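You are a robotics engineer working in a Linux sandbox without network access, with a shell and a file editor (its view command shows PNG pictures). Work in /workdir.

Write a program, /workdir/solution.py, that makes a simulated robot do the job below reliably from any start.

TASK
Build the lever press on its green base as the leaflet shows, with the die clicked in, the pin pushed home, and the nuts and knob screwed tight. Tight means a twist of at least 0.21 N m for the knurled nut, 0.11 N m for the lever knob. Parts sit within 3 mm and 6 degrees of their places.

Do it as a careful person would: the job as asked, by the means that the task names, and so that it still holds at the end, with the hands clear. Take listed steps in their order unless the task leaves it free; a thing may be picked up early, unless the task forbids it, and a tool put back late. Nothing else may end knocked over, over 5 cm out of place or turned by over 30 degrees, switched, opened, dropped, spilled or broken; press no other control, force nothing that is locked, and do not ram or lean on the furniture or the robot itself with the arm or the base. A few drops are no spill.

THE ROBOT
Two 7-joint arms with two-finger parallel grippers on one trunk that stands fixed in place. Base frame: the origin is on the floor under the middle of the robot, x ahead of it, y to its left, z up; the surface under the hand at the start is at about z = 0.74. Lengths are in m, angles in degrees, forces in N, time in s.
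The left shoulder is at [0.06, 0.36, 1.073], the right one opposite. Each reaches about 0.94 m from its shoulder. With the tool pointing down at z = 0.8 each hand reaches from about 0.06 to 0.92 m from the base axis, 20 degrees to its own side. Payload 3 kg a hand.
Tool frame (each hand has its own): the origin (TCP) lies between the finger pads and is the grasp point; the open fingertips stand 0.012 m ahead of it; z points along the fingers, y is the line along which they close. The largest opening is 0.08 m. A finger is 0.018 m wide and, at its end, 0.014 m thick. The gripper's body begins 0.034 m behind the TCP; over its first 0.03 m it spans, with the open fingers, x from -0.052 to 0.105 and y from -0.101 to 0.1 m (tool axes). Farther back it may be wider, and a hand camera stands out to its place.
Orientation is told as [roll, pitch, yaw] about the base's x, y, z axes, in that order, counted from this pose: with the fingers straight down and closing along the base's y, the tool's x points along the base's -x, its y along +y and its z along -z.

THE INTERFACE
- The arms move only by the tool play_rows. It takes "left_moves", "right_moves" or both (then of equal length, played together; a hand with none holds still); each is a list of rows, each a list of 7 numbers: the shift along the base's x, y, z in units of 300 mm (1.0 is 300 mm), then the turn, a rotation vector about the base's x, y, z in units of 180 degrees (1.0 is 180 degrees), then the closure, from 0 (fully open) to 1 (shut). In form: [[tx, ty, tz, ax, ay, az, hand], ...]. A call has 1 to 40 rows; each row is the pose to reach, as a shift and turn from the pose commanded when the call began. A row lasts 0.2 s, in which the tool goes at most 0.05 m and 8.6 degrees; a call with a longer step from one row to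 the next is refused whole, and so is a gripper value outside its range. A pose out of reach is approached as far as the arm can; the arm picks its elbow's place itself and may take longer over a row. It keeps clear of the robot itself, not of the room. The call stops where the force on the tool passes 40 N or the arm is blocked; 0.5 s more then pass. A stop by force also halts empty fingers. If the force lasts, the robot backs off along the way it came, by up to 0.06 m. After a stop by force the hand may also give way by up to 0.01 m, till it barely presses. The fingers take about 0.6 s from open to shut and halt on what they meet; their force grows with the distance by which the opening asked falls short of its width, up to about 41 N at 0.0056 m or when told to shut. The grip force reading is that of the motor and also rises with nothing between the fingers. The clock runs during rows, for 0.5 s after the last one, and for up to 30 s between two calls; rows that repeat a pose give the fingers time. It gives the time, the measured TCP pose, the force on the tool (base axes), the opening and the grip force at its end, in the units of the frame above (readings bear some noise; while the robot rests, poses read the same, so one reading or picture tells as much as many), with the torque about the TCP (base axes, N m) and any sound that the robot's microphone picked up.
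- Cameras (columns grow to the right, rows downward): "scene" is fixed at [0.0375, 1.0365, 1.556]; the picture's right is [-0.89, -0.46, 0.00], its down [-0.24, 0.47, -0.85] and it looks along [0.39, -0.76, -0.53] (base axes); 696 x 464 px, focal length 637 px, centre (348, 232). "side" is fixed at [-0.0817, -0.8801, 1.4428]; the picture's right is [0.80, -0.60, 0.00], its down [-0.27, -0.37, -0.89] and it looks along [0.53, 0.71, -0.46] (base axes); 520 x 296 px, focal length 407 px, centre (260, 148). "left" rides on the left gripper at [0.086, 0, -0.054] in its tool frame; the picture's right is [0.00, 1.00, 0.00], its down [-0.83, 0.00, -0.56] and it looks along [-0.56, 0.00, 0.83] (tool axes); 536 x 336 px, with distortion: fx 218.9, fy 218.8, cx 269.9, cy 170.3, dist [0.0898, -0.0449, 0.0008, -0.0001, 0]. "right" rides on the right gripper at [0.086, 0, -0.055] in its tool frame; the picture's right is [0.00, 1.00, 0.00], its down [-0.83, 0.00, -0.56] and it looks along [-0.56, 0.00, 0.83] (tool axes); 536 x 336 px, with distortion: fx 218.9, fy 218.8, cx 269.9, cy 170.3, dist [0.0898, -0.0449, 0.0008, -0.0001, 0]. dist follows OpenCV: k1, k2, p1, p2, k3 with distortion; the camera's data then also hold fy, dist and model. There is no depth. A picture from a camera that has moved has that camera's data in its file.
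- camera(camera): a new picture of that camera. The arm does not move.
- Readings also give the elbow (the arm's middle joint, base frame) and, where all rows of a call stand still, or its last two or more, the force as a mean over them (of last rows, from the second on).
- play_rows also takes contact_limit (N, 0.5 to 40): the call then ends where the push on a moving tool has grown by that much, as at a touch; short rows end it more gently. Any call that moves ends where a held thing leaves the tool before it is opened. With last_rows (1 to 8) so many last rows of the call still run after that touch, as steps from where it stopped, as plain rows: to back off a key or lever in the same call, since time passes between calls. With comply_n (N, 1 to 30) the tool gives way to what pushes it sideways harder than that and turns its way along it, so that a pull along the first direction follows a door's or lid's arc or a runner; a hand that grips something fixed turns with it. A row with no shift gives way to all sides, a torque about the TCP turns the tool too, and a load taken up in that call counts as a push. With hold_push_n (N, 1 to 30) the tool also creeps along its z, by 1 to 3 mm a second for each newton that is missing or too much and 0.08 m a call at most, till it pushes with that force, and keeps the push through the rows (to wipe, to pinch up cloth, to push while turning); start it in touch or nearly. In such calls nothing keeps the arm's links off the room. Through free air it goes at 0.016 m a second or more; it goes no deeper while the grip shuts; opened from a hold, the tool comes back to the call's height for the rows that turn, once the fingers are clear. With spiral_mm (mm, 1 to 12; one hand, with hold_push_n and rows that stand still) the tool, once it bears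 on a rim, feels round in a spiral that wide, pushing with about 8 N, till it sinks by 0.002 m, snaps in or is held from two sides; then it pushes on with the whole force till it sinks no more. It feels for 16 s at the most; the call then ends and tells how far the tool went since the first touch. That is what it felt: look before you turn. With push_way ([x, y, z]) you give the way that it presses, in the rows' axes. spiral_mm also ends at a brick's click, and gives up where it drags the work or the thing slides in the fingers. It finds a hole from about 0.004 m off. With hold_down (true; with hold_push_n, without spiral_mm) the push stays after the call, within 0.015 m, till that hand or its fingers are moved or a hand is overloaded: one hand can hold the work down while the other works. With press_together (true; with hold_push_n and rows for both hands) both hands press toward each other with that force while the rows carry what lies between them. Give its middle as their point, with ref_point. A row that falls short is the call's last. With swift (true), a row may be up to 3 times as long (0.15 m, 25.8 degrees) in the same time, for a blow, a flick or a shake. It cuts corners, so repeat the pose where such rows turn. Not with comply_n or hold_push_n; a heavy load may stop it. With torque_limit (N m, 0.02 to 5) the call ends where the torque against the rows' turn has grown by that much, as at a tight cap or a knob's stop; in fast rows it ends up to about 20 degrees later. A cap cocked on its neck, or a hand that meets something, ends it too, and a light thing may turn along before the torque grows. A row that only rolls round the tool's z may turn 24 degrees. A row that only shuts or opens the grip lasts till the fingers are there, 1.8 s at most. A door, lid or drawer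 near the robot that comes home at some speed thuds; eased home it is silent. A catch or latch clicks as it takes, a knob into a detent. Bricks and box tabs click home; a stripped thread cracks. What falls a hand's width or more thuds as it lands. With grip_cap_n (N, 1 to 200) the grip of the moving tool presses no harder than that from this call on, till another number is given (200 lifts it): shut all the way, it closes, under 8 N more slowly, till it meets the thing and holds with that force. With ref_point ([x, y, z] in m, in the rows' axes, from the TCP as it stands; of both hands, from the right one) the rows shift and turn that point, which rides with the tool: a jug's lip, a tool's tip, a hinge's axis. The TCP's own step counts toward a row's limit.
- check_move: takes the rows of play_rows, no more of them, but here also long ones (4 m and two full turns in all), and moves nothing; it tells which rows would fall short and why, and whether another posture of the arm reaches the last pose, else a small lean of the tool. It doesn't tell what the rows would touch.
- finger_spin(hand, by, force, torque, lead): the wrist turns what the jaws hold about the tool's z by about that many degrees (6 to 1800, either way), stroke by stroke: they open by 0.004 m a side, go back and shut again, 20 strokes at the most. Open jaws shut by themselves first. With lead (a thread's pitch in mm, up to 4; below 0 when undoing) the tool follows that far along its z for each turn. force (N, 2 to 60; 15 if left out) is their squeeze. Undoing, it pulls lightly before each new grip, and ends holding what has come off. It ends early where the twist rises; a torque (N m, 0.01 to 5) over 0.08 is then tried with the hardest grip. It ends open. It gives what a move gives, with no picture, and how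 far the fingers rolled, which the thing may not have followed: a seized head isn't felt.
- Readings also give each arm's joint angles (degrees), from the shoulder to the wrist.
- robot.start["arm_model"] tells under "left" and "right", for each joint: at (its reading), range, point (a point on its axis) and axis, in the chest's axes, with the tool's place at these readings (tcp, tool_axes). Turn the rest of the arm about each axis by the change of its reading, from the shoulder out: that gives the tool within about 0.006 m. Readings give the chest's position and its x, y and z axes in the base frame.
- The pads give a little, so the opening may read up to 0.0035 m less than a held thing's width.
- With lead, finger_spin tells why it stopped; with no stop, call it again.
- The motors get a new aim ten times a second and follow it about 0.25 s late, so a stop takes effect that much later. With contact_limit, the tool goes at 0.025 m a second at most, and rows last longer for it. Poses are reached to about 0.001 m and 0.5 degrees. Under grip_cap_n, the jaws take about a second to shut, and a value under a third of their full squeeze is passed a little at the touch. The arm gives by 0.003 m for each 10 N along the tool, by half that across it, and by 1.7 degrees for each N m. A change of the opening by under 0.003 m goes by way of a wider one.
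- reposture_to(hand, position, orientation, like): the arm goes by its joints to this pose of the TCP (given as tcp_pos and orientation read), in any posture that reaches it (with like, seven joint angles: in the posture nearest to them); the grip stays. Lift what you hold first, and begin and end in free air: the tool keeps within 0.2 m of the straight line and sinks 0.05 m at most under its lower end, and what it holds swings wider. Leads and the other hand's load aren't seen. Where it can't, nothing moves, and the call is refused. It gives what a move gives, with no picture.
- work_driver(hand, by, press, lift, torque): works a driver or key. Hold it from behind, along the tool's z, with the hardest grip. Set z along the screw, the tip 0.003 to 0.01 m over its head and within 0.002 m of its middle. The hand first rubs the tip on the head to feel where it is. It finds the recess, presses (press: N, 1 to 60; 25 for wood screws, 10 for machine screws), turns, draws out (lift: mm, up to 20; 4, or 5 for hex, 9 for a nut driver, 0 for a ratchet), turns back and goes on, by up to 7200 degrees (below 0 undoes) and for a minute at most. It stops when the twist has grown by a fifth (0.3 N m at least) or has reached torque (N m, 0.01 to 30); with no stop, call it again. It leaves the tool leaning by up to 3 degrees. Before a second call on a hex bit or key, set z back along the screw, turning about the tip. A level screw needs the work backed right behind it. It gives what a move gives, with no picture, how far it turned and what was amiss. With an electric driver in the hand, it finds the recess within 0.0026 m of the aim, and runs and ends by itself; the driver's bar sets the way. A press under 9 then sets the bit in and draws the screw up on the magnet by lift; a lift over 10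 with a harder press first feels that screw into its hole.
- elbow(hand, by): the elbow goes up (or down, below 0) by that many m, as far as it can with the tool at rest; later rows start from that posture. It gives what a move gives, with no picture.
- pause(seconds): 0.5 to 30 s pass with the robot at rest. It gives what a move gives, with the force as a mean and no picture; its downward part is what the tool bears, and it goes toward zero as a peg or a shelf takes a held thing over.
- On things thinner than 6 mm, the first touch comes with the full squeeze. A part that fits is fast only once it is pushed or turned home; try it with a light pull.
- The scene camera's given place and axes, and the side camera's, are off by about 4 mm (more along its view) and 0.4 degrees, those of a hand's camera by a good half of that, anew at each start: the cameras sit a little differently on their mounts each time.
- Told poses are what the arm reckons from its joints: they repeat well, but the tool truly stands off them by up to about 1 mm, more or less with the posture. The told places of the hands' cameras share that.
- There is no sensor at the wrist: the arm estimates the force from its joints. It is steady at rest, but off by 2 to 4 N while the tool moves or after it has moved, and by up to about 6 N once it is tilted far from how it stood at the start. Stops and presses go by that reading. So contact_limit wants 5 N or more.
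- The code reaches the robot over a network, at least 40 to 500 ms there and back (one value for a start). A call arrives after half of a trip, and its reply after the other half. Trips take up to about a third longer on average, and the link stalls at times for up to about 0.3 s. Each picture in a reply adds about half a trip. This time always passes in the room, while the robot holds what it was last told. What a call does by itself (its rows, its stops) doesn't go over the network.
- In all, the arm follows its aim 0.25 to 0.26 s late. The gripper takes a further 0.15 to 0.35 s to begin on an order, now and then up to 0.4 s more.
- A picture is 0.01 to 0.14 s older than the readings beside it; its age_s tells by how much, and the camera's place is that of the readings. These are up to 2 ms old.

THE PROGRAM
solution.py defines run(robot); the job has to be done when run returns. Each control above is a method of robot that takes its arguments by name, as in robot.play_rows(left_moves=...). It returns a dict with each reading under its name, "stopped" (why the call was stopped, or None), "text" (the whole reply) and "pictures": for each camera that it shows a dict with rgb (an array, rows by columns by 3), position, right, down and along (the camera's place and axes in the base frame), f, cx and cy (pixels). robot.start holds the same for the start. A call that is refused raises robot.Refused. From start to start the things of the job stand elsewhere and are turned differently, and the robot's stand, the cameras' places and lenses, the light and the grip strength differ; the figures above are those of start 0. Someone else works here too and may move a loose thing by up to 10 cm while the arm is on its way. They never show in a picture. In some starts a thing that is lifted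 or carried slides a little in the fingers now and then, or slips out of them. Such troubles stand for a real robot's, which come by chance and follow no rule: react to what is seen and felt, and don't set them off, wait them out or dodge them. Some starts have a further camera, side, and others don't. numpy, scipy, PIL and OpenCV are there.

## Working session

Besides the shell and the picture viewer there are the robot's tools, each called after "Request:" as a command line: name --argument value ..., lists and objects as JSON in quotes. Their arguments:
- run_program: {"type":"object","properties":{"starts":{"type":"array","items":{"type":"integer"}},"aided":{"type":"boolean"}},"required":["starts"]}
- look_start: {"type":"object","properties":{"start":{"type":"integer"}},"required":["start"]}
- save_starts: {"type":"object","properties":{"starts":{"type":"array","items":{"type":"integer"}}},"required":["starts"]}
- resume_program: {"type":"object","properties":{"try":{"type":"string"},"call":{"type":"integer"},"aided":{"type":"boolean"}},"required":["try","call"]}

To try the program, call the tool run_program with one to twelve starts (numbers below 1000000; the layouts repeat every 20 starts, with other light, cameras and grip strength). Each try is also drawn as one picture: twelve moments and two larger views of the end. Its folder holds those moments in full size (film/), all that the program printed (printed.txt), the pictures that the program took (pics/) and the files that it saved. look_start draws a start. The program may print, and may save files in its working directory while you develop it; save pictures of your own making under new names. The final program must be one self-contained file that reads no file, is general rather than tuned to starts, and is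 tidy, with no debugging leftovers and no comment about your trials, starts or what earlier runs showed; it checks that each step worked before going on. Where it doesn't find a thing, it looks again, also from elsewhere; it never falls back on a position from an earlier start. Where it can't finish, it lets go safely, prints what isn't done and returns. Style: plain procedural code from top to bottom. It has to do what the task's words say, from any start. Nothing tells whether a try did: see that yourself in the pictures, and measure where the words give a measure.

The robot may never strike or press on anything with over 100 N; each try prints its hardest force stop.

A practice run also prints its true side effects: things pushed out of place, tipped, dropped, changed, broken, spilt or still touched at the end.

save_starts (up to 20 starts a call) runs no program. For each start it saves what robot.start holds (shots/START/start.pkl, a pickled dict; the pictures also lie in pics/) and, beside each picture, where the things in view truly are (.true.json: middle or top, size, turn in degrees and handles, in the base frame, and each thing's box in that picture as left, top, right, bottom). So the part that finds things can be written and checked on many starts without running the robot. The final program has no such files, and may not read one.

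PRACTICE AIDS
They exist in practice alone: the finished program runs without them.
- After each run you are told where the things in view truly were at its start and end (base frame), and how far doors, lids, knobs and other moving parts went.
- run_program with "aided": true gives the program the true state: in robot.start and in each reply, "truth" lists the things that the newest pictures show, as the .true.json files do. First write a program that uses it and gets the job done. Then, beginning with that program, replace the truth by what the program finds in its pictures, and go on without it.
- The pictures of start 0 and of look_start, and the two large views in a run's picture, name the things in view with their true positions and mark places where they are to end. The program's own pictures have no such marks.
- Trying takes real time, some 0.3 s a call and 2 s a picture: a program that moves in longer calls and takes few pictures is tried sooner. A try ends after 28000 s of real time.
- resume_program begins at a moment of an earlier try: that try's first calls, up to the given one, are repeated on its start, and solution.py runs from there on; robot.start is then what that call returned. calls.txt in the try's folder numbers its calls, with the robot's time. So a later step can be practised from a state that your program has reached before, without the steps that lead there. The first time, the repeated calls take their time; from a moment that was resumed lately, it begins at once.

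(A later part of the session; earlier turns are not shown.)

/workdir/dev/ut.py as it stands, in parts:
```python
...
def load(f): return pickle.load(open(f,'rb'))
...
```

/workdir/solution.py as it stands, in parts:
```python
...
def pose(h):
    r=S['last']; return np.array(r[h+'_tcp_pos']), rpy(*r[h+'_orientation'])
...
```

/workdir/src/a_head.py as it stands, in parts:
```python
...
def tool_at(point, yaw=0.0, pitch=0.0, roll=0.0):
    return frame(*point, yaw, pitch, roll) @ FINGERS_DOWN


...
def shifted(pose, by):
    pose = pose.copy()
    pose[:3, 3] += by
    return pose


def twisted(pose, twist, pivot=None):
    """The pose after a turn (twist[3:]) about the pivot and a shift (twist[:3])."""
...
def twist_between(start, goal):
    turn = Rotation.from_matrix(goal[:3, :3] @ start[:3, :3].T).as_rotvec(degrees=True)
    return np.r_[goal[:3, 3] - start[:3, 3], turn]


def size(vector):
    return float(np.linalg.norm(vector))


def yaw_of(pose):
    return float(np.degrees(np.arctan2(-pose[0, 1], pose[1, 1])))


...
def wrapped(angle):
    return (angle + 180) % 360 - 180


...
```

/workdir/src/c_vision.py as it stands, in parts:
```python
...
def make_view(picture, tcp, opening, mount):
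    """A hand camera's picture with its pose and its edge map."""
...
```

View /workdir/start0/pics/000_scene.png

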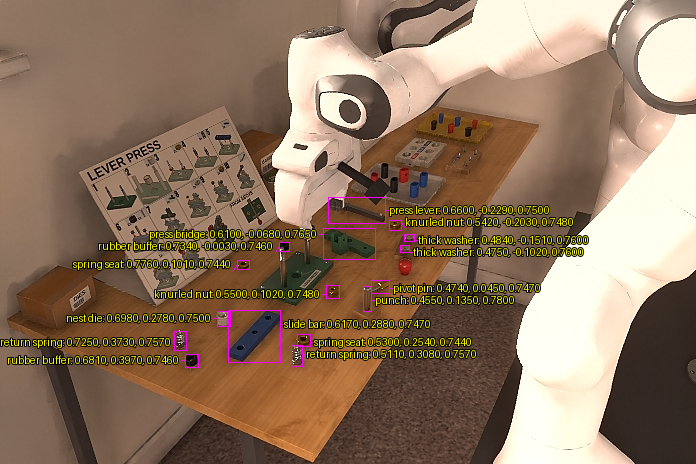

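```bash
cd /workdir && cat dev/ut.py dev/show.py; cat solution.py | head -120; ls runs; ls runs/005_start0; ls v | head -80
```

```text
import pickle,numpy as np,cv2,glob,os
from PIL import Image
def load(f): return pickle.load(open(f,'rb'))
def proj(p,X):
    X=np.asarray(X,float); D=X-p['position']
    z=D@p['along']; x=D@p['right']/z; y=D@p['down']/z
    if 'dist' in p:
        k1,k2,p1,p2,k3=p['dist']; r2=x*x+y*y; s=1+k1*r2+k2*r2*r2
        x,y=x*s+2*p1*x*y+p2*(r2+2*x*x), y*s+p1*(r2+2*y*y)+2*p2*x*y
        x=np.where((r2>2.6)|(z<=0),1e3,x)
    return np.stack([x*p['f']+p['cx'],y*p.get('fy',p['f'])+p['cy']],-1)
def ray(p,uv):
    uv=np.asarray(uv,float)
    K=np.array([[p['f'],0,p['cx']],[0,p.get('fy',p['f']),p['cy']],[0,0,1]])
    n=cv2.undistortPointsIter(uv.reshape(-1,1,2),K,np.array(p.get('dist',np.zeros(5))),None,None,(3,30,1e-9)).reshape(uv.shape)
    return p['along']+n[...,:1]*p['right']+n[...,1:]*p['down']
def onz(p,uv,z):
    d=ray(p,uv); return p['position']+d*((z-p['position'][2])/d[...,2:])
def plane(p,o,eu,ev,w,h,res):
    u,v=np.meshgrid(np.arange(w)*res,np.arange(h)*res)
    X=np.asarray(o)+u[...,None]*np.asarray(eu)+v[...,None]*np.asarray(ev)
    m=proj(p,X).astype(np.float32)
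    return cv2.remap(p['rgb'],m[...,0],m[...,1],cv2.INTER_CUBIC)
def save(n,a): Image.fromarray(a).save(n)
def grid(ims,cols,scale=1):
    ims=[cv2.resize(i,None,fx=scale,fy=scale,interpolation=cv2.INTER_CUBIC if scale>=1 else cv2.INTER_AREA) for i in ims]
    h=max(i.shape[0] for i in ims); w=max(i.shape[1] for i in ims)
    G=np.zeros((h*((len(ims)+cols-1)//cols),w*cols,3),np.uint8)
    for k,i in enumerate(ims): G[(k//cols)*h:(k//cols)*h+i.shape[0],(k%cols)*w:(k%cols)*w+i.shape[1]]=i if i.ndim==3 else i[...,None]
    return G
def tri(obs):
    A=np.zeros((3,3));b=np.zeros(3)
    for p,uv in obs:
        d=ray(p,uv); d/=np.linalg.norm(d); M=np.eye(3)-np.outer(d,d); A+=M; b+=M@p['position']
    return np.linalg.solve(A,b)
import sys; sys.path.insert(0,'/workdir/dev')
from ut import *
# show.py out cols scale [crop x0,y0,x1,y1|-] files...   (hand pictures are turned upright)
out,cols,scale,crop=sys.argv[1],int(sys.argv[2]),float(sys.argv[3]),sys.argv[4]
ims=[]
for f in sys.argv[5:]:
    im=load(f)['rgb'] if f.endswith('pkl') else np.array(Image.open(f).convert('RGB'))
    hand=im.shape[:2]==(336,536)
    if crop!='-':
        a=list(map(int,crop.split(','))); im=im[a[1]:a[3],a[0]:a[2]]
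    if hand: im=im[::-1,::-1]
    im=np.clip(im*(min(2.0,225/np.percentile(im,99))),0,255).astype(np.uint8)
    ims.append(np.ascontiguousarray(im))
save(out,grid(ims,cols,scale))
import numpy as np, cv2, pickle, json
from scipy.spatial.transform import Rotation as Rot
R0=np.diag([-1.,1.,-1.])
S={}
def rpy(r=0,p=0,y=0): return Rot.from_euler('xyz',[r,p,y],degrees=True).as_matrix()@R0
def init(robot):
    S['robot']=robot; S['last']=robot.start; S['n']=0
def pose(h):
    r=S['last']; return np.array(r[h+'_tcp_pos']), rpy(*r[h+'_orientation'])
def go(h,p,R,g=0,step=0.045,**kw):
    p0,Rc=pose(h)
    d=np.array(p)-p0; w=Rot.from_matrix(R@Rc.T).as_rotvec(degrees=True)
    n=int(max(np.linalg.norm(d)/step,np.linalg.norm(w)/8))+1
    rows=[list(d*k/n/0.3)+list(w*k/n/180)+[g] for k in range(1,n+1)]
    r=S['robot'].play_rows(**{h+'_moves':rows},**kw)
    S['last']=r
    return r
def snap(h,name):
    r=S['robot'].camera(camera=h)
    p=r['pictures'][h]
    p['tcp']=pose(h) if h in('left','right') else None
    p['truth']=r.get('truth')
    pickle.dump(p,open(name+'.pkl','wb'))
    return r
def campose(c,R):
    return np.array(c)-R@np.array([0.086,0,-0.054])
def proj(p,X):
    X=np.asarray(X,float); D=X-p['position']
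    z=D@p['along']; x=D@p['right']/z; y=D@p['down']/z
    if 'dist' in p:
        k1,k2,p1,p2,k3=p['dist']; r2=x*x+y*y; s=1+k1*r2+k2*r2*r2
        x,y=x*s+2*p1*x*y+p2*(r2+2*x*x), y*s+p1*(r2+2*y*y)+2*p2*x*y
        x=np.where((r2>2.6)|(z<=0),1e3,x)
    return np.stack([x*p['f']+p['cx'],y*p.get('fy',p['f'])+p['cy']],-1)
def ray(p,uv):
    uv=np.asarray(uv,float)
    K=np.array([[p['f'],0,p['cx']],[0,p.get('fy',p['f']),p['cy']],[0,0,1]])
    n=cv2.undistortPointsIter(uv.reshape(-1,1,2),K,np.array(p.get('dist',np.zeros(5))),None,None,(3,30,1e-9)).reshape(uv.shape)
    return p['along']+n[...,:1]*p['right']+n[...,1:]*p['down']
def onz(p,uv,z):
    d=ray(p,uv); return p['position']+d*((z-p['position'][2])/d[...,2:])
def plane(p,o,eu,ev,w,h,res):
    u,v=np.meshgrid(np.arange(w)*res,np.arange(h)*res)
    X=np.asarray(o)+u[...,None]*np.asarray(eu)+v[...,None]*np.asarray(ev)
    m=proj(p,X).astype(np.float32)
    return cv2.remap(p['rgb'],m[...,0],m[...,1],cv2.INTER_CUBIC)
def snap(h,name,**kw):
    r=S['robot'].camera(camera=h)
    p=r['pictures'][h]
    p['tcp']=pose(h); p['hand']=h; p.update(kw)
    p['truth']=r.get('truth'); p['read']={k:v for k,v in S['last'].items() if k not in('pictures','truth','text')}
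    pickle.dump(p,open(name+'.pkl','wb')); return p
def view(h,p,R,name,**kw):
    r=go(h,p,R); S['last']=S['robot'].pause(seconds=0.5)
    e=np.linalg.norm(pose(h)[0]-p)
    if e>0.003 or r['stopped']: print(name,'short',round(e,3),np.round(p,2),r['stopped'])
    return snap(h,name,**kw)
def lookat(h,t,dist,yaw,pitch,name):
    R=rpy(0,pitch,yaw); return view(h,campose(np.array(t)-R@np.array([-0.45,0,0.893])*dist,R),R,name)
def run(robot):
    init(robot)
    rng=np.random.default_rng(int(robot.start['left_tcp_pos'][0]*1e4))
    im=plane(robot.start['pictures']['scene'],[0.2,-0.5,0.752],[0,1,0],[1,0,0],500,400,0.002).astype(float)
    g=cv2.morphologyEx(((im[...,1]>im[...,0]*1.08)&(im[...,1]>im[...,2])).astype(np.uint8),cv2.MORPH_OPEN,np.ones((3,3)))
    n,l,st,c=cv2.connectedComponentsWithStats(g)
    k=[k for k in range(1,n) if 2000<st[k,4]<5500][0]
    B=np.array([0.2+c[k,1]*0.002,-0.5+c[k,0]*0.002,0.74])
    T=robot.start['truth']; knob=None
    for h,o,sg in (('right','left',-1),('left','right',1)):
        go(o,[0.42,-0.5*sg,1.05],rpy())
        view(h,[0.55,0.15*sg,1.05],rpy(0,15,0),f'high_{h}')
        R=rpy(0,20,0)
        for j,(v,u) in enumerate([(-0.2,0.1),(-0.2,0.3),(-0.02,0.3),(-0.02,0.1)]):
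            p=view(h,campose(B+[v,u*sg,0.26],R),R,f'sur_{h}{j}',B=B)
            im=plane(p,B+[-0.3,-0.43,0.022],[0,1,0],[1,0,0],400,230,0.002).astype(float)
            n,l,st,c=cv2.connectedComponentsWithStats(((im[...,0]>2.4*im[...,1]+10)).astype(np.uint8))
            for k in range(1,n):
                if st[k,4]>120 and (knob is None or B[1]-0.43+c[k,0]*0.002>knob[1]+0.02): knob=B+[-0.3+c[k,1]*0.002,-0.43+c[k,0]*0.002,0.018]
        for j,(yaw,pitch,d) in enumerate([(0,25,0.23),(0,0,0.22),(0,-25,0.24),(-70,0,0.22),(70,0,0.22)]):
            lookat(h,B+[0,0,0.02],d,yaw,pitch,f'base_{h}{j}')
        things=[t for t in T if (t['centre'][1]-0.03)*sg>0]+([dict(name='a knob',centre=list(knob),foot_top_z=[0.74,0.776],yaw=0)] if sg<0 and knob is not None else [])
        for j,t in enumerate(things):
            c=np.array(t['centre']); best=None
            for yaw in rng.uniform(-90,90,12):
                R=rpy(0,0,yaw); cl=1
                for q in [B+[0,0.048,0],B-[0,0.048,0],np.array([B[0]+0.23,c[1],0])]:
                    d=R.T@(q-c); cl=min(cl,max(abs(d[0])-0.05,abs(d[1])-0.105),max(abs(d[0]-0.05)-0.06,abs(d[1])-0.02))
                if best is None or min(cl,0.02)>best[0]: best=(min(cl,0.02),R)
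            R=best[1]; z=t['foot_top_z'][1]+0.05 if best[0]>0.012 else 0.85
            go(h,[c[0],c[1],0.9],R)
            view(h,[c[0],c[1],z],R,f'part_{t["name"].split()[-1]}_{h}{j}',thing=t)
            go(h,[c[0],c[1],0.9],R)
002_start0
003_start2
004_start2
005_start0
005_start1
005_start11
005_start12
005_start14
005_start15
005_start16
005_start2
005_start3
005_start4
005_start5
005_start9
base_left0.pkl
base_left1.pkl
base_left2.pkl
base_left3.pkl
base_left4.pkl
base_right0.pkl
base_right1.pkl
base_right2.pkl
base_right3.pkl
base_right4.pkl
calls.txt
film
film.png
high_left.pkl
high_right.pkl
part_bar_left5.pkl
part_bridge_right3.pkl
part_buffer_left4.pkl
part_buffer_right0.pkl
part_die_left8.pkl
part_knob_right6.pkl
part_lever_right4.pkl
part_nut_left9.pkl
part_nut_right5.pkl
part_pin_left7.pkl
part_punch_left6.pkl
part_seat_left0.pkl
part_seat_left2.pkl
part_spring_left1.pkl
part_spring_left3.pkl
part_washer_right1.pkl
part_washer_right2.pkl
pics
printed.txt
solution.py
sur_left0.pkl
sur_left1.pkl
sur_left2.pkl
sur_left3.pkl
sur_right0.pkl
sur_right1.pkl
sur_right2.pkl
sur_right3.pkl
a.png
b.png
leaf.png
m0.png
m1.png
```

View /workdir/v/leaf.png

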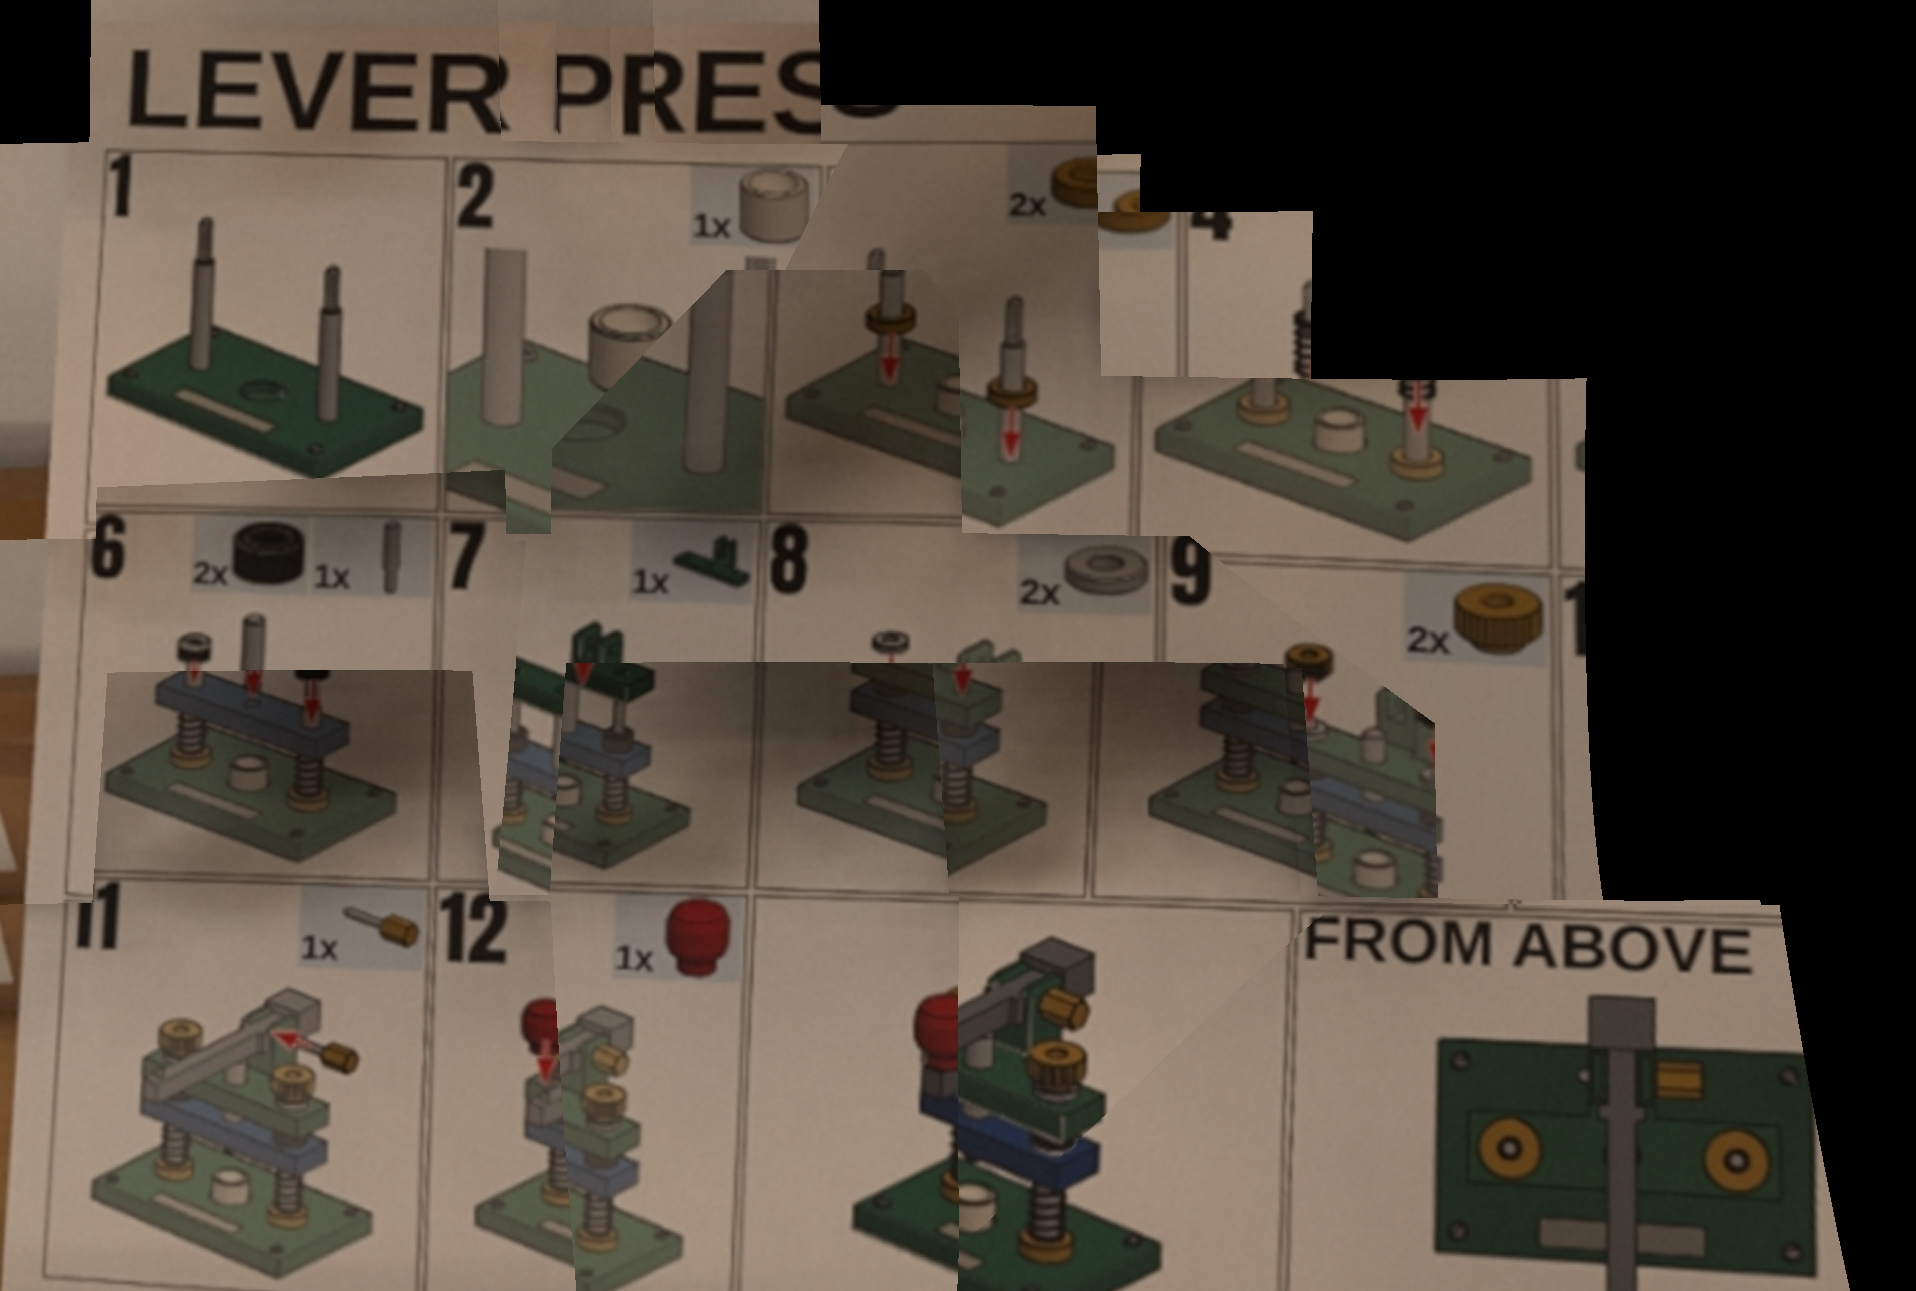

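```bash
cd /workdir && python -c "
import pickle,numpy as np
s=pickle.load(open('shots/0/start.pkl','rb'))
print(s.keys())
import pprint
pprint.pprint(s['arm_model'],width=200)
print(s['text'][:3000])
"; cat shots/0/pics/000_scene.true.json | head -c 3000
```

```text
dict_keys(['stopped', 'text', 't', 'left_tcp_pos', 'left_orientation', 'left_ft_force', 'left_moment', 'left_grip_width', 'left_gripper_force', 'left_joint angles', 'left_elbow', 'right_tcp_pos', 'right_orientation', 'right_ft_force', 'right_moment', 'right_grip_width', 'right_gripper_force', 'right_joint angles', 'right_elbow', 'chest position', 'chest axes', 'pictures', 'arm_model'])
{'left': {'at': [4.45, -22.83, 5.67, 145.43, 2.6, 57.3, 8.21],
          'axis': [[0.0, 0.0, -1.0], [0.0776, 0.997, 0.0], [0.3868, -0.0301, -0.9217], [0.1681, 0.985, 0.0383], [-0.833, 0.1211, 0.5399], [0.1439, 0.9896, 0.0001], [-0.0004, 0.0, 1.0]],
          'point': [[0.06, 0.36, 0.0], [0.06, 0.36, 0.0], [-0.0622, 0.3695, 0.2912], [0.0126, 0.3555, 0.3231], [0.3759, 0.2989, 0.1851], [0.3759, 0.2989, 0.1851], [0.463, 0.2862, 0.0782]],
          'range': [[-164.0, 164.0], [-99.0, 99.0], [-164.0, 164.0], [6.0, 174.0], [-164.0, 164.0], [-33.0, 179.0], [-209.0, 119.0]],
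          'slides': [False, False, False, False, False, False, False],
          'tcp': [0.4631, 0.2862, -0.0218],
          'tool_axes': [[-1.0, 0.0011, -0.0004], [0.0011, 1.0, 0.0], [0.0004, 0.0, -1.0]]},
 'right': {'at': [19.16, 10.11, 5.98, 110.7, -1.2, 59.06, 25.5],
           'axis': [[0.0, 0.0, 1.0], [-0.3282, 0.9446, 0.0], [0.1658, 0.0576, 0.9845], [-0.4233, 0.9058, 0.0183], [0.7746, 0.3723, -0.5112], [-0.4331, 0.9014, 0.0003], [0.0029, 0.0018, -1.0]],
           'point': [[0.06, -0.36, 0.0], [0.06, -0.36, 0.0], [0.1124, -0.3418, 0.3111], [0.1859, -0.3072, 0.2967], [0.5221, -0.1475, 0.1713], [0.5221, -0.1475, 0.1713], [0.6017, -0.1092, 0.0646]],
           'range': [[-164.0, 164.0], [-99.0, 99.0], [-164.0, 164.0], [6.0, 174.0], [-164.0, 164.0], [-33.0, 179.0], [-209.0, 119.0]],
           'slides': [False, False, False, False, False, False, False],
           'tcp': [0.602, -0.109, -0.0354],
           'tool_axes': [[-1.0, -0.0028, -0.0029], [-0.0029, 1.0, 0.0017], [0.0029, 0.0018, -1.0]]}}
t: 0.0
left_tcp_pos: [0.4631, 0.2861, 1.0512]
left_orientation: [0.0, 0.0, -0.1]
left_ft_force: [0.0, 0.0, 0.0]
left_moment: [0.0, 0.0, 0.0]
left_grip_width: 0.0801
left_gripper_force: 0.0
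left_joint angles: [4.5, -22.8, 5.7, 145.4, 2.6, 57.3, 8.2]
left_elbow: [0.0129, 0.3559, 1.3963]
right_tcp_pos: [0.6019, -0.1092, 1.0376]
right_orientation: [0.1, -0.2, 0.2]
right_ft_force: [0.0, 0.0, 0.0]
right_moment: [0.0, 0.0, 0.0]
right_grip_width: 0.0801
right_gripper_force: 0.0
right_joint angles: [19.2, 10.1, 6.0, 110.7, -1.2, 59.1, 25.5]
right_elbow: [0.1859, -0.3069, 1.3699]
chest position: [0.0002, -0.0001, 1.0729]
chest axes: [[1.0, -0.0002, 0.0], [0.0002, 1.0, 0.0], [0.0, 0.0, 1.0]]
{"time_s": 0.0, "things": [{"name": "spring seat", "centre": [0.776, 0.101, 0.744], "size": [0.026, 0.025, 0.008], "yaw": -143.0, "tilt": 0, "foot_top_z": [0.74, 0.748], "box": [237, 260, 249, 269]}, {"name": "return spring", "centre": [0.511, 0.308, 0.757], "size": [0.018, 0.018, 0.034], "yaw": 117.0, "tilt": 0, "foot_top_z": [0.74, 0.774], "box": [291, 345, 302, 366]}, {"name": "rubber buffer", "centre": [0.734, -0.003, 0.746], "size": [0.022, 0.021, 0.012], "yaw": -145.0, "tilt": 0, "foot_top_z": [0.74, 0.752], "box": [279, 242, 289, 251]}, {"name": "thick washer", "centre": [0.475, -0.102, 0.76], "size": [0.022, 0.021, 0.005], "yaw": -79.0, "tilt": 0, "foot_top_z": [0.758, 0.763], "box": [400, 245, 409, 252]}, {"name": "spring seat", "centre": [0.53, 0.254, 0.744], "size": [0.026, 0.025, 0.008], "yaw": -9.0, "tilt": 0, "foot_top_z": [0.74, 0.748], "box": [297, 334, 310, 346]}, {"name": "return spring", "centre": [0.725, 0.373, 0.757], "size": [0.018, 0.018, 0.034], "yaw": 179.0, "tilt": 0, "foot_top_z": [0.74, 0.774], "box": [174, 331, 186, 350]}, {"name": "rubber buffer", "centre": [0.681, 0.397, 0.746], "size": [0.022, 0.021, 0.012], "yaw": -180.0, "tilt": 0, "foot_top_z": [0.74, 0.752], "box": [185, 354, 198, 367]}, {"name": "thick washer", "centre": [0.484, -0.151, 0.76],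 "size": [0.022, 0.021, 0.005], "yaw": -79.0, "tilt": 0, "foot_top_z": [0.758, 0.763], "box": [404, 234, 414, 241]}, {"name": "slide bar", "centre": [0.617, 0.288, 0.747], "size": [0.132, 0.032, 0.014], "yaw": -89.0, "tilt": 0, "foot_top_z": [0.74, 0.754], "box": [228, 310, 280, 362]}, {"name": "punch", "centre": [0.455, 0.135, 0.78], "size": [0.014, 0.014, 0.068], "yaw": -103.0, "tilt": 0, "foot_top_z": [0.746, 0.814], "box": [363, 286, 371, 311]}, {"name": "press bridge", "centre": [0.61, -0.068, 0.765], "size": [0.132, 0.062, 0.049], "yaw": -13.0, "tilt": 0, "foot_top_z": [0.74, 0.789], "box": [323, 228, 375, 259]}, {"name": "press lever", "centre": [0.66, -0.229, 0.75], "size": [0.028, 0.162, 0.02], "yaw": -97.0, "tilt": 0, "foot_top_z": [0.74, 0.76], "box": [328, 197, 385, 223]}, {"name": "pivot pin", "centre": [0.474, 0.045, 0.747], "size": [0.014, 0.016, 0.053], "yaw": -114.0, "tilt": 90, "foot_top_z": [0.74, 0.754], "box": [371, 280, 389, 293]}, {"name": "nest die", "centre": [0.698, 0.278, 0.75], "size": [0.024, 0.024, 0.02], "yaw": -127.0, "tilt": 0, "foot_top_z": [0.74, 0.76], "box": [217, 311, 230, 326]}, {"name": "knurled nut", "centre": [0.542, -0.203, 0.748], "size": [0.028, 0.027, 0.016], "yaw": 175.0, "tilt": 0, "foot_top_z": [0.74, 0.756], "box": [389, 220, 401, 230]}, {"name": "knurled nut", "centre": [0.55, 0.102, 0.748], "size": [0.028, 0.027, 0.016], "yaw": 131.0, "tilt": 0, "foot_top_z": [0.74, 0.756], "box": [326, 285, 339, 298]}]}
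```

```bash
cd /workdir && cat > src/f_robot.py <<'EOF'
# ---------------------------------------------------------------- the robot

SHOULDER = {"left": np.array([60.0, 360.0, 1073.0]), "right": np.array([60.0, -360.0, 1073.0])}
ROW_UNITS = np.repeat([300.0, 180.0], 3)
WIDE = 80.0
state = {}


class Unfinished(Exception):
    """A step that could not be done."""


def call(control, **arguments):
    reply = getattr(state["robot"], control)(**arguments)
    state["readings"].update(reply)
    return reply


def tool(hand):
    roll, pitch, yaw = state["readings"][hand + "_orientation"]
    return tool_at(np.array(state["readings"][hand + "_tcp_pos"]) * 1000, yaw, pitch, roll)


def opening(hand):
    return state["readings"][hand + "_grip_width"] * 1000


def force(hand):
    return np.array(state["readings"][hand + "_ft_force"], float)


def wrist_turn(hand, pose):
    """How far the last joint stands from the middle of its range at this pose."""
    x, y = pose[:2, 3] - SHOULDER[hand][:2]
    return wrapped(yaw_of(pose) - np.degrees(np.arctan2(y, x)) + 45 * SIDE[hand])


def way(hand, start, goal, step=45.0, turn=8.0):
    """Poses on the straight way to the goal, with the wrist turning inside its range."""
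    heading = [yaw_of(pose) - wrist_turn(hand, pose) for pose in (start, goal)]
    spin = wrapped(heading[1] - heading[0]) + wrist_turn(hand, goal) - wrist_turn(hand, start)
    rest = twist_between(start, twisted(goal, np.array([0, 0, 0, 0, 0, -spin])))
    count = int(max(size(rest[:3]) / step, (abs(spin) + size(rest[3:])) / turn)) + 1
    return [twisted(twisted(start, rest * k / count), np.array([0, 0, 0, 0, 0, spin * k / count]))
            for k in range(1, count + 1)]


def rows_of(hand, poses):
    closure = float(np.clip(1 - state["jaws"][hand] / WIDE, 0, 1))
    return [[*map(float, twist_between(tool(hand), pose) / ROW_UNITS), closure] for pose in poses]


def play(hand, poses, **options):
    return call("play_rows", **{hand + "_moves": rows_of(hand, poses)}, **options)


def move(hand, *goals, step=45.0, **options):
    poses = [tool(hand)]
    for goal in goals:
        poses += way(hand, poses[-1], goal, step)
    for first in range(1, len(poses), 20):
        reply = play(hand, poses[first:first + 20] + poses[-1:] * (first + 20 >= len(poses)), **options)
        if reply["stopped"]:
            break
    return reply


def jaws(hand, width, **options):
    state["jaws"][hand] = width
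    return play(hand, [tool(hand)] * 2, **options)


def look(hand):
    picture = call("camera", camera=hand)["pictures"][hand]
    return make_view(picture, tool(hand)[:3, 3], opening(hand), state["mount"][hand])


EOF
cat > dev/build.py <<'EOF'
import sys,glob
s=''.join(open(f).read() for f in sorted(glob.glob('/workdir/src/*.py'))+sys.argv[1:])
open('/workdir/solution.py','w').write(s.rstrip()+'\n')
compile(s,'solution.py','exec'); print(len(s.splitlines()),'lines')
EOF
cat > dev/p1.py <<'EOF'
import pickle
np.set_printoptions(precision=2,suppress=True,linewidth=170)
def snap(cam,name):
    r=call('camera',camera=cam); p=r['pictures'][cam]
    if cam in HANDS: p['tcp']=(tool(cam)[:3,3]/1000,tool(cam)[:3,:3]); p['hand']=cam
    p['truth']=r.get('truth'); p['read']={k:v for k,v in state['readings'].items() if k not in('pictures','truth','text')}
    pickle.dump(p,open(name+'.pkl','wb'))
def short(r): return [l for l in r['text'].split('\n') if not l.startswith(('left_','right_','chest','t:'))]
def run(robot):
    state.update(robot=robot,readings=dict(robot.start),jaws={h:WIDE for h in HANDS},mount={h:NOMINAL_MOUNT for h in HANDS})
    T={t['name']:t for t in robot.start['truth']}
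    move('right',tool_at((420,-450,1050)))
    h='left'
    for g in (tool_at((700,278,800),-60),tool_at((900,0,800),0),tool_at((500,200,800),140)):
        r=robot.check_move(left_moves=rows_of(h,[g])); print({k:v for k,v in r.items() if k not in('truth','pictures')})
    c=np.array(T['nest die']['centre'])*1000
    g=tool_at(c+[0,0,60],-60)
    r=move(h,g); print(short(r),r['t'],twist_between(g,tool(h)))
    for d in ([0,0,0],[0,0,0],[0.3,0,0],[0.3,0.3,0],[0.3,0.3,0.3],[1.3,0.3,0.3],[0,0,0],[0,0,0]):
        gg=shifted(g,d); r=move(h,gg); print(d,r['t'],twist_between(gg,tool(h)),force(h))
    r=jaws(h,44); print(r['t'],opening(h),short(r))
    g=tool_at(c+[0,0,10],-60)
    r=move(h,g,contact_limit=8); print(short(r),r['t'],twist_between(g,tool(h)),force(h))
    snap(h,'pre')
    r=jaws(h,0); print(r['t'],opening(h),short(r),r[h+'_gripper_force'],twist_between(g,tool(h)),force(h))
    snap(h,'grip')
    B=np.array([645,90,740.])
    move(h,shifted(g,[0,0,150]),tool_at(B+[0,0,150],-60))
    snap(h,'above')
    move('right',tool_at(B+[-130,-160,130],40,-20))
    for z in (100,70,50,40):
        gg=tool_at(B+[0,0,z],-60)
        r=move(h,gg,contact_limit=6); print(z,short(r),r['t'],twist_between(gg,tool(h)),force(h))
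        snap(h,f'low{z}')
        if r['stopped']: break
    snap('right','obs'); snap('scene','scene')
EOF
python dev/build.py dev/p1.py; python - <<'EOF'
import pickle,numpy as np
C=pickle.load(open('/workdir/dev/cal.pkl','rb'))
for (d,h),(m,b) in C.items():
    if h=='left': print(d,b[:3,3].round(1))
EOF
```

```text
516 lines
runs/005_start0 [644.8  89.8 740.6]
runs/005_start1 [594.8  39.8 739.6]
runs/005_start11 [694.7 140.5 739.4]
runs/005_start12 [694.4  90.4 739.2]
runs/005_start14 [495.3 -10.  739.6]
runs/005_start15 [645.2  -9.6 738.7]
runs/005_start16 [594.1 139.1 738.5]
runs/005_start2 [495.5  90.2 739.8]
runs/005_start3 [644.9  89.6 739.7]
runs/005_start4 [694.7  90.  738.9]
runs/005_start5 [645.   -9.6 739.4]
runs/005_start9 [695.  -10.  739.5]
```

Request:
run_program --starts '[0]' --aided true

```text
start 0: the program ran to its end; ended at 33 s after 31 calls; force stops 0; side effects: press die is still touched; picture: runs/006_start0/film.png
truly, at the start (base frame, m): spring seat middle [0.776, 0.101, 0.744], turned -143.0 degrees; return spring middle [0.511, 0.308, 0.757], turned 117.0 degrees; rubber buffer middle [0.734, -0.003, 0.746], turned -145.0 degrees; thick washer middle [0.475, -0.102, 0.76], turned -79.0 degrees; spring seat middle [0.53, 0.254, 0.744], turned -9.0 degrees; return spring middle [0.725, 0.373, 0.757], turned 179.0 degrees; rubber buffer middle [0.681, 0.397, 0.746], turned -180.0 degrees; thick washer middle [0.484, -0.151, 0.76], turned -79.0 degrees; slide bar middle [0.617, 0.288, 0.747], turned -89.0 degrees; punch middle [0.455, 0.135, 0.78], turned -103.0 degrees; press bridge middle [0.61, -0.068, 0.765], turned -13.0 degrees; press lever middle [0.66, -0.229, 0.75], turned -97.0 degrees; pivot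 pin middle [0.474, 0.045, 0.747], turned -114.0 degrees; nest die middle [0.698, 0.278, 0.75], turned -127.0 degrees; knurled nut middle [0.542, -0.203, 0.748], turned 175.0 degrees; knurled nut middle [0.55, 0.102, 0.748], turned 131.0 degrees
truly, at the end (base frame, m): spring seat middle [0.776, 0.101, 0.744], turned -143.0 degrees; return spring middle [0.511, 0.308, 0.757], turned 117.0 degrees; rubber buffer middle [0.734, -0.003, 0.746], turned -145.0 degrees; thick washer middle [0.475, -0.102, 0.76], turned -79.0 degrees; spring seat middle [0.53, 0.254, 0.744], turned -9.0 degrees; return spring middle [0.725, 0.373, 0.757], turned 179.0 degrees; rubber buffer middle [0.681, 0.397, 0.746], turned -180.0 degrees; thick washer middle [0.484, -0.151, 0.76], turned -79.0 degrees; slide bar middle [0.617, 0.288, 0.747], turned -89.0 degrees; punch middle [0.455, 0.135, 0.78], turned -103.0 degrees; press bridge middle [0.61, -0.068, 0.765], turned -13.0 degrees; press lever middle [0.66, -0.229, 0.75], turned -97.0 degrees; pivot pin middle [0.474, 0.045, 0.747], turned -114.0 degrees; nest die middle [0.645, 0.091, 0.77], turned -127.0 degrees; knurled nut middle [0.542, -0.203, 0.748], turned 175.0 degrees; knurled nut middle [0.55, 0.102, 0.748], turned 131.0 degrees
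{'stopped': None, 'text': 'every row is in reach', 'every row is in reach': ''}
{'stopped': None, 'text': 'left hand would fall short: row 1 (row 1: the arm is stretched; short by 0.12 m and 0.0 degrees; no clear posture reaches the last pose from here)', 'left hand would fall short': 'row 1 (row 1: the arm is stretched; short by 0.12 m and 0.0 degrees; no clear posture reaches the last pose from here)'}
{'stopped': None, 'text': 'every row is in reach', 'every row is in reach': ''}
["left joints allow a turn about the tool's z of: [190.0, -200.0]"] 5.2 [ 0.    0.6  -0.9   0.26  0.15 -0.1 ]
[0, 0, 0] 6.2 [ 0.2  -0.3   0.5  -0.21 -0.24 -0.1 ] [0.8 0.  0.2]
[0, 0, 0] 7.2 [-0.2   0.2   0.4  -0.21 -0.24  0.4 ] [ 1.2 -0.9 -0.6]
[0.3, 0, 0] 8.1 [-0.4   0.1   0.3   0.22  0.01 -0.1 ] [ 0.6 -1.4 -0.7]
[0.3, 0.3, 0] 9.1 [ 0.6   0.    0.    0.06  0.5  -0.1 ] [ 0.9 -1.3  0. ]
[0.3, 0.3, 0.3] 10.1 [-0.4  -0.3  -0.4  -0.26 -0.15 -0.1 ] [ 1.  -0.3  0.1]
[1.3, 0.3, 0.3] 11.1 [ 0.3  -0.2  -0.2   0.22  0.01 -0.1 ] [ 0.8 -0.4  0.2]
[0, 0, 0] 12.1 [ 0.    0.2  -0.1  -0.09 -0.05  0.3 ] [ 1.2 -0.2 -0.3]
[0, 0, 0] 13.0 [-0.3   0.2   0.6  -0.09 -0.05 -0.3 ] [ 0.9 -0.1  0. ]
14.6 44.1 ["left joints allow a turn about the tool's z of: [190.0, -200.0]"]
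["left joints allow a turn about the tool's z of: [190.0, -200.0]"] 17.4 [-0.3 -0.7  0.1  0.   0.   0.2] [0.3 0.  0.6]
18.9 22.8 ["left joints allow a turn about the tool's z of: [190.0, -200.0]"] 40.8 [-0.3 -0.6  0.1  0.   0.   0.2] [0.8 0.  0.3]
100 ["left joints allow a turn about the tool's z of: [200.0, -180.0]"] 27.3 [ 0.   -0.3   0.   -0.21 -0.24 -0.1 ] [1.3 0.1 0.3]
70 ["left joints allow a turn about the tool's z of: [200.0, -180.0]"] 29.4 [ 0.4   0.   -0.2   0.31  0.06 -0.1 ] [ 0.7 -2.1  0.8]
50 ["left joints allow a turn about the tool's z of: [210.0, -180.0]"] 31.1 [-0.4  -0.1   0.4  -0.42  0.33  0.4 ] [ 1.4 -2.2  0.8]
40 ["left joints allow a turn about the tool's z of: [210.0, -180.0]"] 32.4 [ 0.1   0.4   0.   -0.17 -0.1  -0.1 ] [0.4 0.7 0.8]
```

```bash
cd /workdir && python - <<'EOF'
s=open('dev/p1.py').read()
open('dev/pl.py','w').write(s[:s.index('def run')]+'''def begin(robot):
    state.update(robot=robot,readings=dict(robot.start),jaws={h:WIDE for h in HANDS},mount={h:NOMINAL_MOUNT for h in HANDS})
''')
EOF
cat > dev/p2.py <<'EOF'
def run(robot):
    begin(robot)
    move('right',tool_at((420,-450,1050)))
    h='left'
    g=tool_at([660,278,800],-60)
    move(h,g); call('pause',seconds=1)
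    def cam():
        p=robot.camera(camera=h)['pictures'][h]; T=np.eye(4); T[:3,:3]=np.column_stack([p['right'],p['down'],p['along']]); T[:3,3]=np.array(p['position'])*1000
        return T@inv(NOMINAL_MOUNT),cv2.GaussianBlur(p['rgb'].astype(np.float32).mean(2),(0,0),1)[100:260,190:350]
    T0=tool(h); C0,I0=cam(); tot=np.zeros(6)
    for d in [[0]*6]*2+[[0.2,0,0,0,0,0]]*5+[[-0.2,0,0,0,0,0]]*5+[[0,0.2,0,0,0,0]]*5+[[0,-0.2,0,0,0,0]]*5+[[0,0,5,0,0,0],[0,0,-5,0,0,0]]*2+[[0,0,0,0.2,0,0]]*3+[[0,0,0,-0.2,0,0]]*3:
        tot+=d
        r=call('play_rows',left_moves=[list(np.array(d)/ROW_UNITS)+[0]]*3)
        C,I=cam()
        W=np.eye(2,3,dtype=np.float32)
        try: W=cv2.findTransformECC(I0,I,W,cv2.MOTION_TRANSLATION)[1]
        except Exception: pass
        print(tot,twist_between(T0,tool(h)),twist_between(C0,C),W[:,2])
EOF
python dev/build.py dev/pl.py dev/p2.py
```

```text
508 lines
```

Request:
run_program --starts '[0]' --aided true

```text
start 0: the program ran to its end; ended at 49 s after 68 calls; force stops 0; side effects: none; picture: runs/007_start0/film.png
truly, at the start (base frame, m): spring seat middle [0.776, 0.101, 0.744], turned -143.0 degrees; return spring middle [0.511, 0.308, 0.757], turned 117.0 degrees; rubber buffer middle [0.734, -0.003, 0.746], turned -145.0 degrees; thick washer middle [0.475, -0.102, 0.76], turned -79.0 degrees; spring seat middle [0.53, 0.254, 0.744], turned -9.0 degrees; return spring middle [0.725, 0.373, 0.757], turned 179.0 degrees; rubber buffer middle [0.681, 0.397, 0.746], turned -180.0 degrees; thick washer middle [0.484, -0.151, 0.76], turned -79.0 degrees; slide bar middle [0.617, 0.288, 0.747], turned -89.0 degrees; punch middle [0.455, 0.135, 0.78], turned -103.0 degrees; press bridge middle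 [0.61, -0.068, 0.765], turned -13.0 degrees; press lever middle [0.66, -0.229, 0.75], turned -97.0 degrees; pivot pin middle [0.474, 0.045, 0.747], turned -114.0 degrees; nest die middle [0.698, 0.278, 0.75], turned -127.0 degrees; knurled nut middle [0.542, -0.203, 0.748], turned 175.0 degrees; knurled nut middle [0.55, 0.102, 0.748], turned 131.0 degrees
truly, at the end (base frame, m): spring seat middle [0.776, 0.101, 0.744], turned -143.0 degrees; return spring middle [0.511, 0.308, 0.757], turned 117.0 degrees; rubber buffer middle [0.734, -0.003, 0.746], turned -145.0 degrees; thick washer middle [0.475, -0.102, 0.76], turned -79.0 degrees; spring seat middle [0.53, 0.254, 0.744], turned -9.0 degrees; return spring middle [0.725, 0.373, 0.757], turned 179.0 degrees; rubber buffer middle [0.681, 0.397, 0.746], turned -180.0 degrees; thick washer middle [0.484, -0.151, 0.76], turned -79.0 degrees; slide bar middle [0.617, 0.288, 0.747], turned -89.0 degrees; punch middle [0.455, 0.135, 0.78], turned -103.0 degrees; press bridge middle [0.61, -0.068, 0.765], turned -13.0 degrees; press lever middle [0.66, -0.229, 0.75], turned -97.0 degrees; pivot pin middle [0.474, 0.045, 0.747], turned -114.0 degrees; nest die middle [0.698, 0.278, 0.75], turned -127.0 degrees; knurled nut middle [0.542, -0.203, 0.748], turned 175.0 degrees; knurled nut middle [0.55, 0.102, 0.748], turned 131.0 degrees
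0.02] [-1.68 -0.04]
[0.4 0.  0.  0.  0.  0. ] [0.7 0.7 0.  0.  0.  0. ] [ 0.95  0.61 -0.07 -0.01 -0.03  0.02] [-1.69 -0.05]
[0.2 0.  0.  0.  0.  0. ] [-0.4  0.   0.2  0.   0.   0. ] [ 0.12  0.    0.01 -0.01 -0.01  0.  ] [-0.05 -0.06]
[0. 0. 0. 0. 0. 0.] [-0.5  0.   0.1  0.   0.   0. ] [ 0.11  0.   -0.09 -0.01 -0.    0.01] [-0.01  0.03]
[0.  0.2 0.  0.  0.  0. ] [-0.5  0.1  0.1  0.   0.   0. ] [ 0.11  0.   -0.09 -0.01 -0.    0.01] [-0.01  0.04]
[0.  0.4 0.  0.  0.  0. ] [-0.5  0.   0.1  0.   0.   0. ] [ 0.11  0.   -0.09 -0.01 -0.    0.01] [-0.02  0.01]
[0.  0.6 0.  0.  0.  0. ] [-0.5  0.   0.1  0.   0.   0. ] [ 0.11  0.   -0.09 -0.01 -0.    0.  ] [0.   0.04]
[0.  0.8 0.  0.  0.  0. ] [-0.5  0.   0.1  0.   0.   0. ] [ 0.11  0.   -0.09 -0.01 -0.    0.01] [-0.02  0.01]
[0. 1. 0. 0. 0. 0.] [ 0.5  1.4 -0.1  0.   0.   0. ] [ 0.4   1.4  -0.39 -0.   -0.   -0.  ] [-1.78  1.29]
[0.  0.8 0.  0.  0.  0. ] [0.5 1.4 0.  0.  0.  0. ] [ 0.41  1.4  -0.39  0.   -0.01  0.  ] [-1.83  1.17]
[0.  0.6 0.  0.  0.  0. ] [ 0.2  0.9 -0.1  0.   0.   0. ] [ 0.22  0.9  -0.49  0.   -0.01  0.01] [-1.05  0.92]
[0.  0.4 0.  0.  0.  0. ] [ 0.2  0.9 -0.1  0.   0.   0. ] [ 0.11  0.9  -0.49 -0.   -0.    0.01] [-1.    0.96]
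[0.  0.2 0.  0.  0.  0. ] [ 0.2  0.9 -0.1  0.   0.   0. ] [ 0.21  0.9  -0.49  0.   -0.01  0.  ] [-1.    0.93]
[0. 0. 0. 0. 0. 0.] [ 0.4 -0.1 -0.2  0.   0.   0. ] [ 0.81 -0.01 -0.49 -0.01 -0.    0.01] [-0.73 -0.22]
[0. 0. 5. 0. 0. 0.] [0.6 0.  4.9 0.  0.  0. ] [ 0.61  0.09  4.73 -0.01 -0.01  0.  ] [-1.25 -5.55]
[0. 0. 0. 0. 0. 0.] [ 0.5 -0.1 -0.2  0.   0.   0. ] [ 0.5  -0.11 -0.6  -0.01  0.01  0.  ] [-0.66  0.14]
[0. 0. 5. 0. 0. 0.] [0.3 0.  5.3 0.  0.  0. ] [ 0.63 -0.    4.83 -0.01 -0.02  0.01] [-1.17 -5.75]
[0. 0. 0. 0. 0. 0.] [ 0.5 -0.2 -0.1  0.   0.   0. ] [ 0.83  0.2  -0.47 -0.01 -0.01  0.01] [-0.83  0.01]
[0.  0.  0.  0.2 0.  0. ] [ 0.5 -0.2  0.   0.   0.   0. ] [ 0.83  0.1  -0.47 -0.01 -0.02  0.01] [-0.87 -0.08]
[0.  0.  0.  0.4 0.  0. ] [ 0.6  -0.3   0.    0.43  0.25  0.  ] [ 0.73  0.05 -0.43  0.44  0.21  0.02] [-0.97  0.45]
[0.  0.  0.  0.6 0.  0. ] [ 0.5  -0.3   0.    0.68 -0.18 -0.  ] [ 0.61  0.13 -0.57  0.65 -0.23 -0.01] [-1.5   0.16]
[0.  0.  0.  0.4 0.  0. ] [ 0.5  -0.3   0.    0.68 -0.18 -0.  ] [ 0.61  0.13 -0.57  0.66 -0.23 -0.01] [-1.49  0.21]
[0.  0.  0.  0.2 0.  0. ] [ 0.5  -0.3   0.    0.68 -0.18 -0.  ] [ 0.61  0.13 -0.57  0.65 -0.23 -0.  ] [-1.51  0.22]
[0. 0. 0. 0. 0. 0.] [ 0.5 -0.2  0.   0.   0.   0. ] [ 0.64 -0.01 -0.37 -0.02 -0.01  0.02] [-0.84 -0.07]
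```

```bash
cd /workdir && head -11 runs/007_start0/printed.txt; head -12 runs/007_start0/calls.txt | cut -c1-300
```

```text
[0. 0. 0. 0. 0. 0.] [0. 0. 0. 0. 0. 0.] [ 0.  -0.1 -0.1 -0.   0.   0. ] [0.04 0.  ]
[0. 0. 0. 0. 0. 0.] [0. 0. 0. 0. 0. 0.] [ 0.  -0.1 -0.1  0.  -0.  -0. ] [0.03 0.01]
[0.2 0.  0.  0.  0.  0. ] [0. 0. 0. 0. 0. 0.] [ 0.  -0.1 -0.1  0.  -0.  -0. ] [0.02 0.03]
[0.4 0.  0.  0.  0.  0. ] [0. 0. 0. 0. 0. 0.] [ 0.   0.  -0.1  0.  -0.  -0. ] [ 0.04 -0.  ]
[0.6 0.  0.  0.  0.  0. ] [ 0.7  0.7 -0.1  0.   0.   0. ] [ 0.86  0.61 -0.07 -0.01 -0.03  0.02] [-1.67  0.01]
[0.8 0.  0.  0.  0.  0. ] [0.7 0.7 0.  0.  0.  0. ] [ 0.96  0.61  0.03 -0.01 -0.03  0.02] [-1.67 -0.1 ]
[1. 0. 0. 0. 0. 0.] [0.7 0.7 0.  0.  0.  0. ] [ 0.96  0.61 -0.07 -0.01 -0.03  0.02] [-1.69 -0.06]
[0.8 0.  0.  0.  0.  0. ] [0.7 0.7 0.  0.  0.  0. ] [ 0.86  0.61 -0.07 -0.01 -0.03  0.02] [-1.67 -0.05]
[0.6 0.  0.  0.  0.  0. ] [0.7 0.7 0.  0.  0.  0. ] [ 0.96  0.61 -0.07 -0.01 -0.03  0.02] [-1.68 -0.04]
[0.4 0.  0.  0.  0.  0. ] [0.7 0.7 0.  0.  0.  0. ] [ 0.95  0.61 -0.07 -0.01 -0.03  0.02] [-1.69 -0.05]
[0.2 0.  0.  0.  0.  0. ] [-0.4  0.   0.2  0.   0.   0. ] [ 0.12  0.    0.01 -0.01 -0.01  0.  ] [-0.05 -0.06]
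1 2.6 s play_rows
2 5.0 s play_rows
3 6.5 s pause
4 6.6 s camera
5 7.8 s play_rows
6 7.9 s camera
7 9.2 s play_rows
8 9.2 s camera
9 10.5 s play_rows
10 10.5 s camera
11 11.8 s play_rows
12 11.8 s camera
```

```bash
cd /workdir
python dev/show.py v/a.png 3 1.1 - runs/006_start0/{pre,grip,above,low70,low40,obs}.pkl
```

```text
(no output)
```

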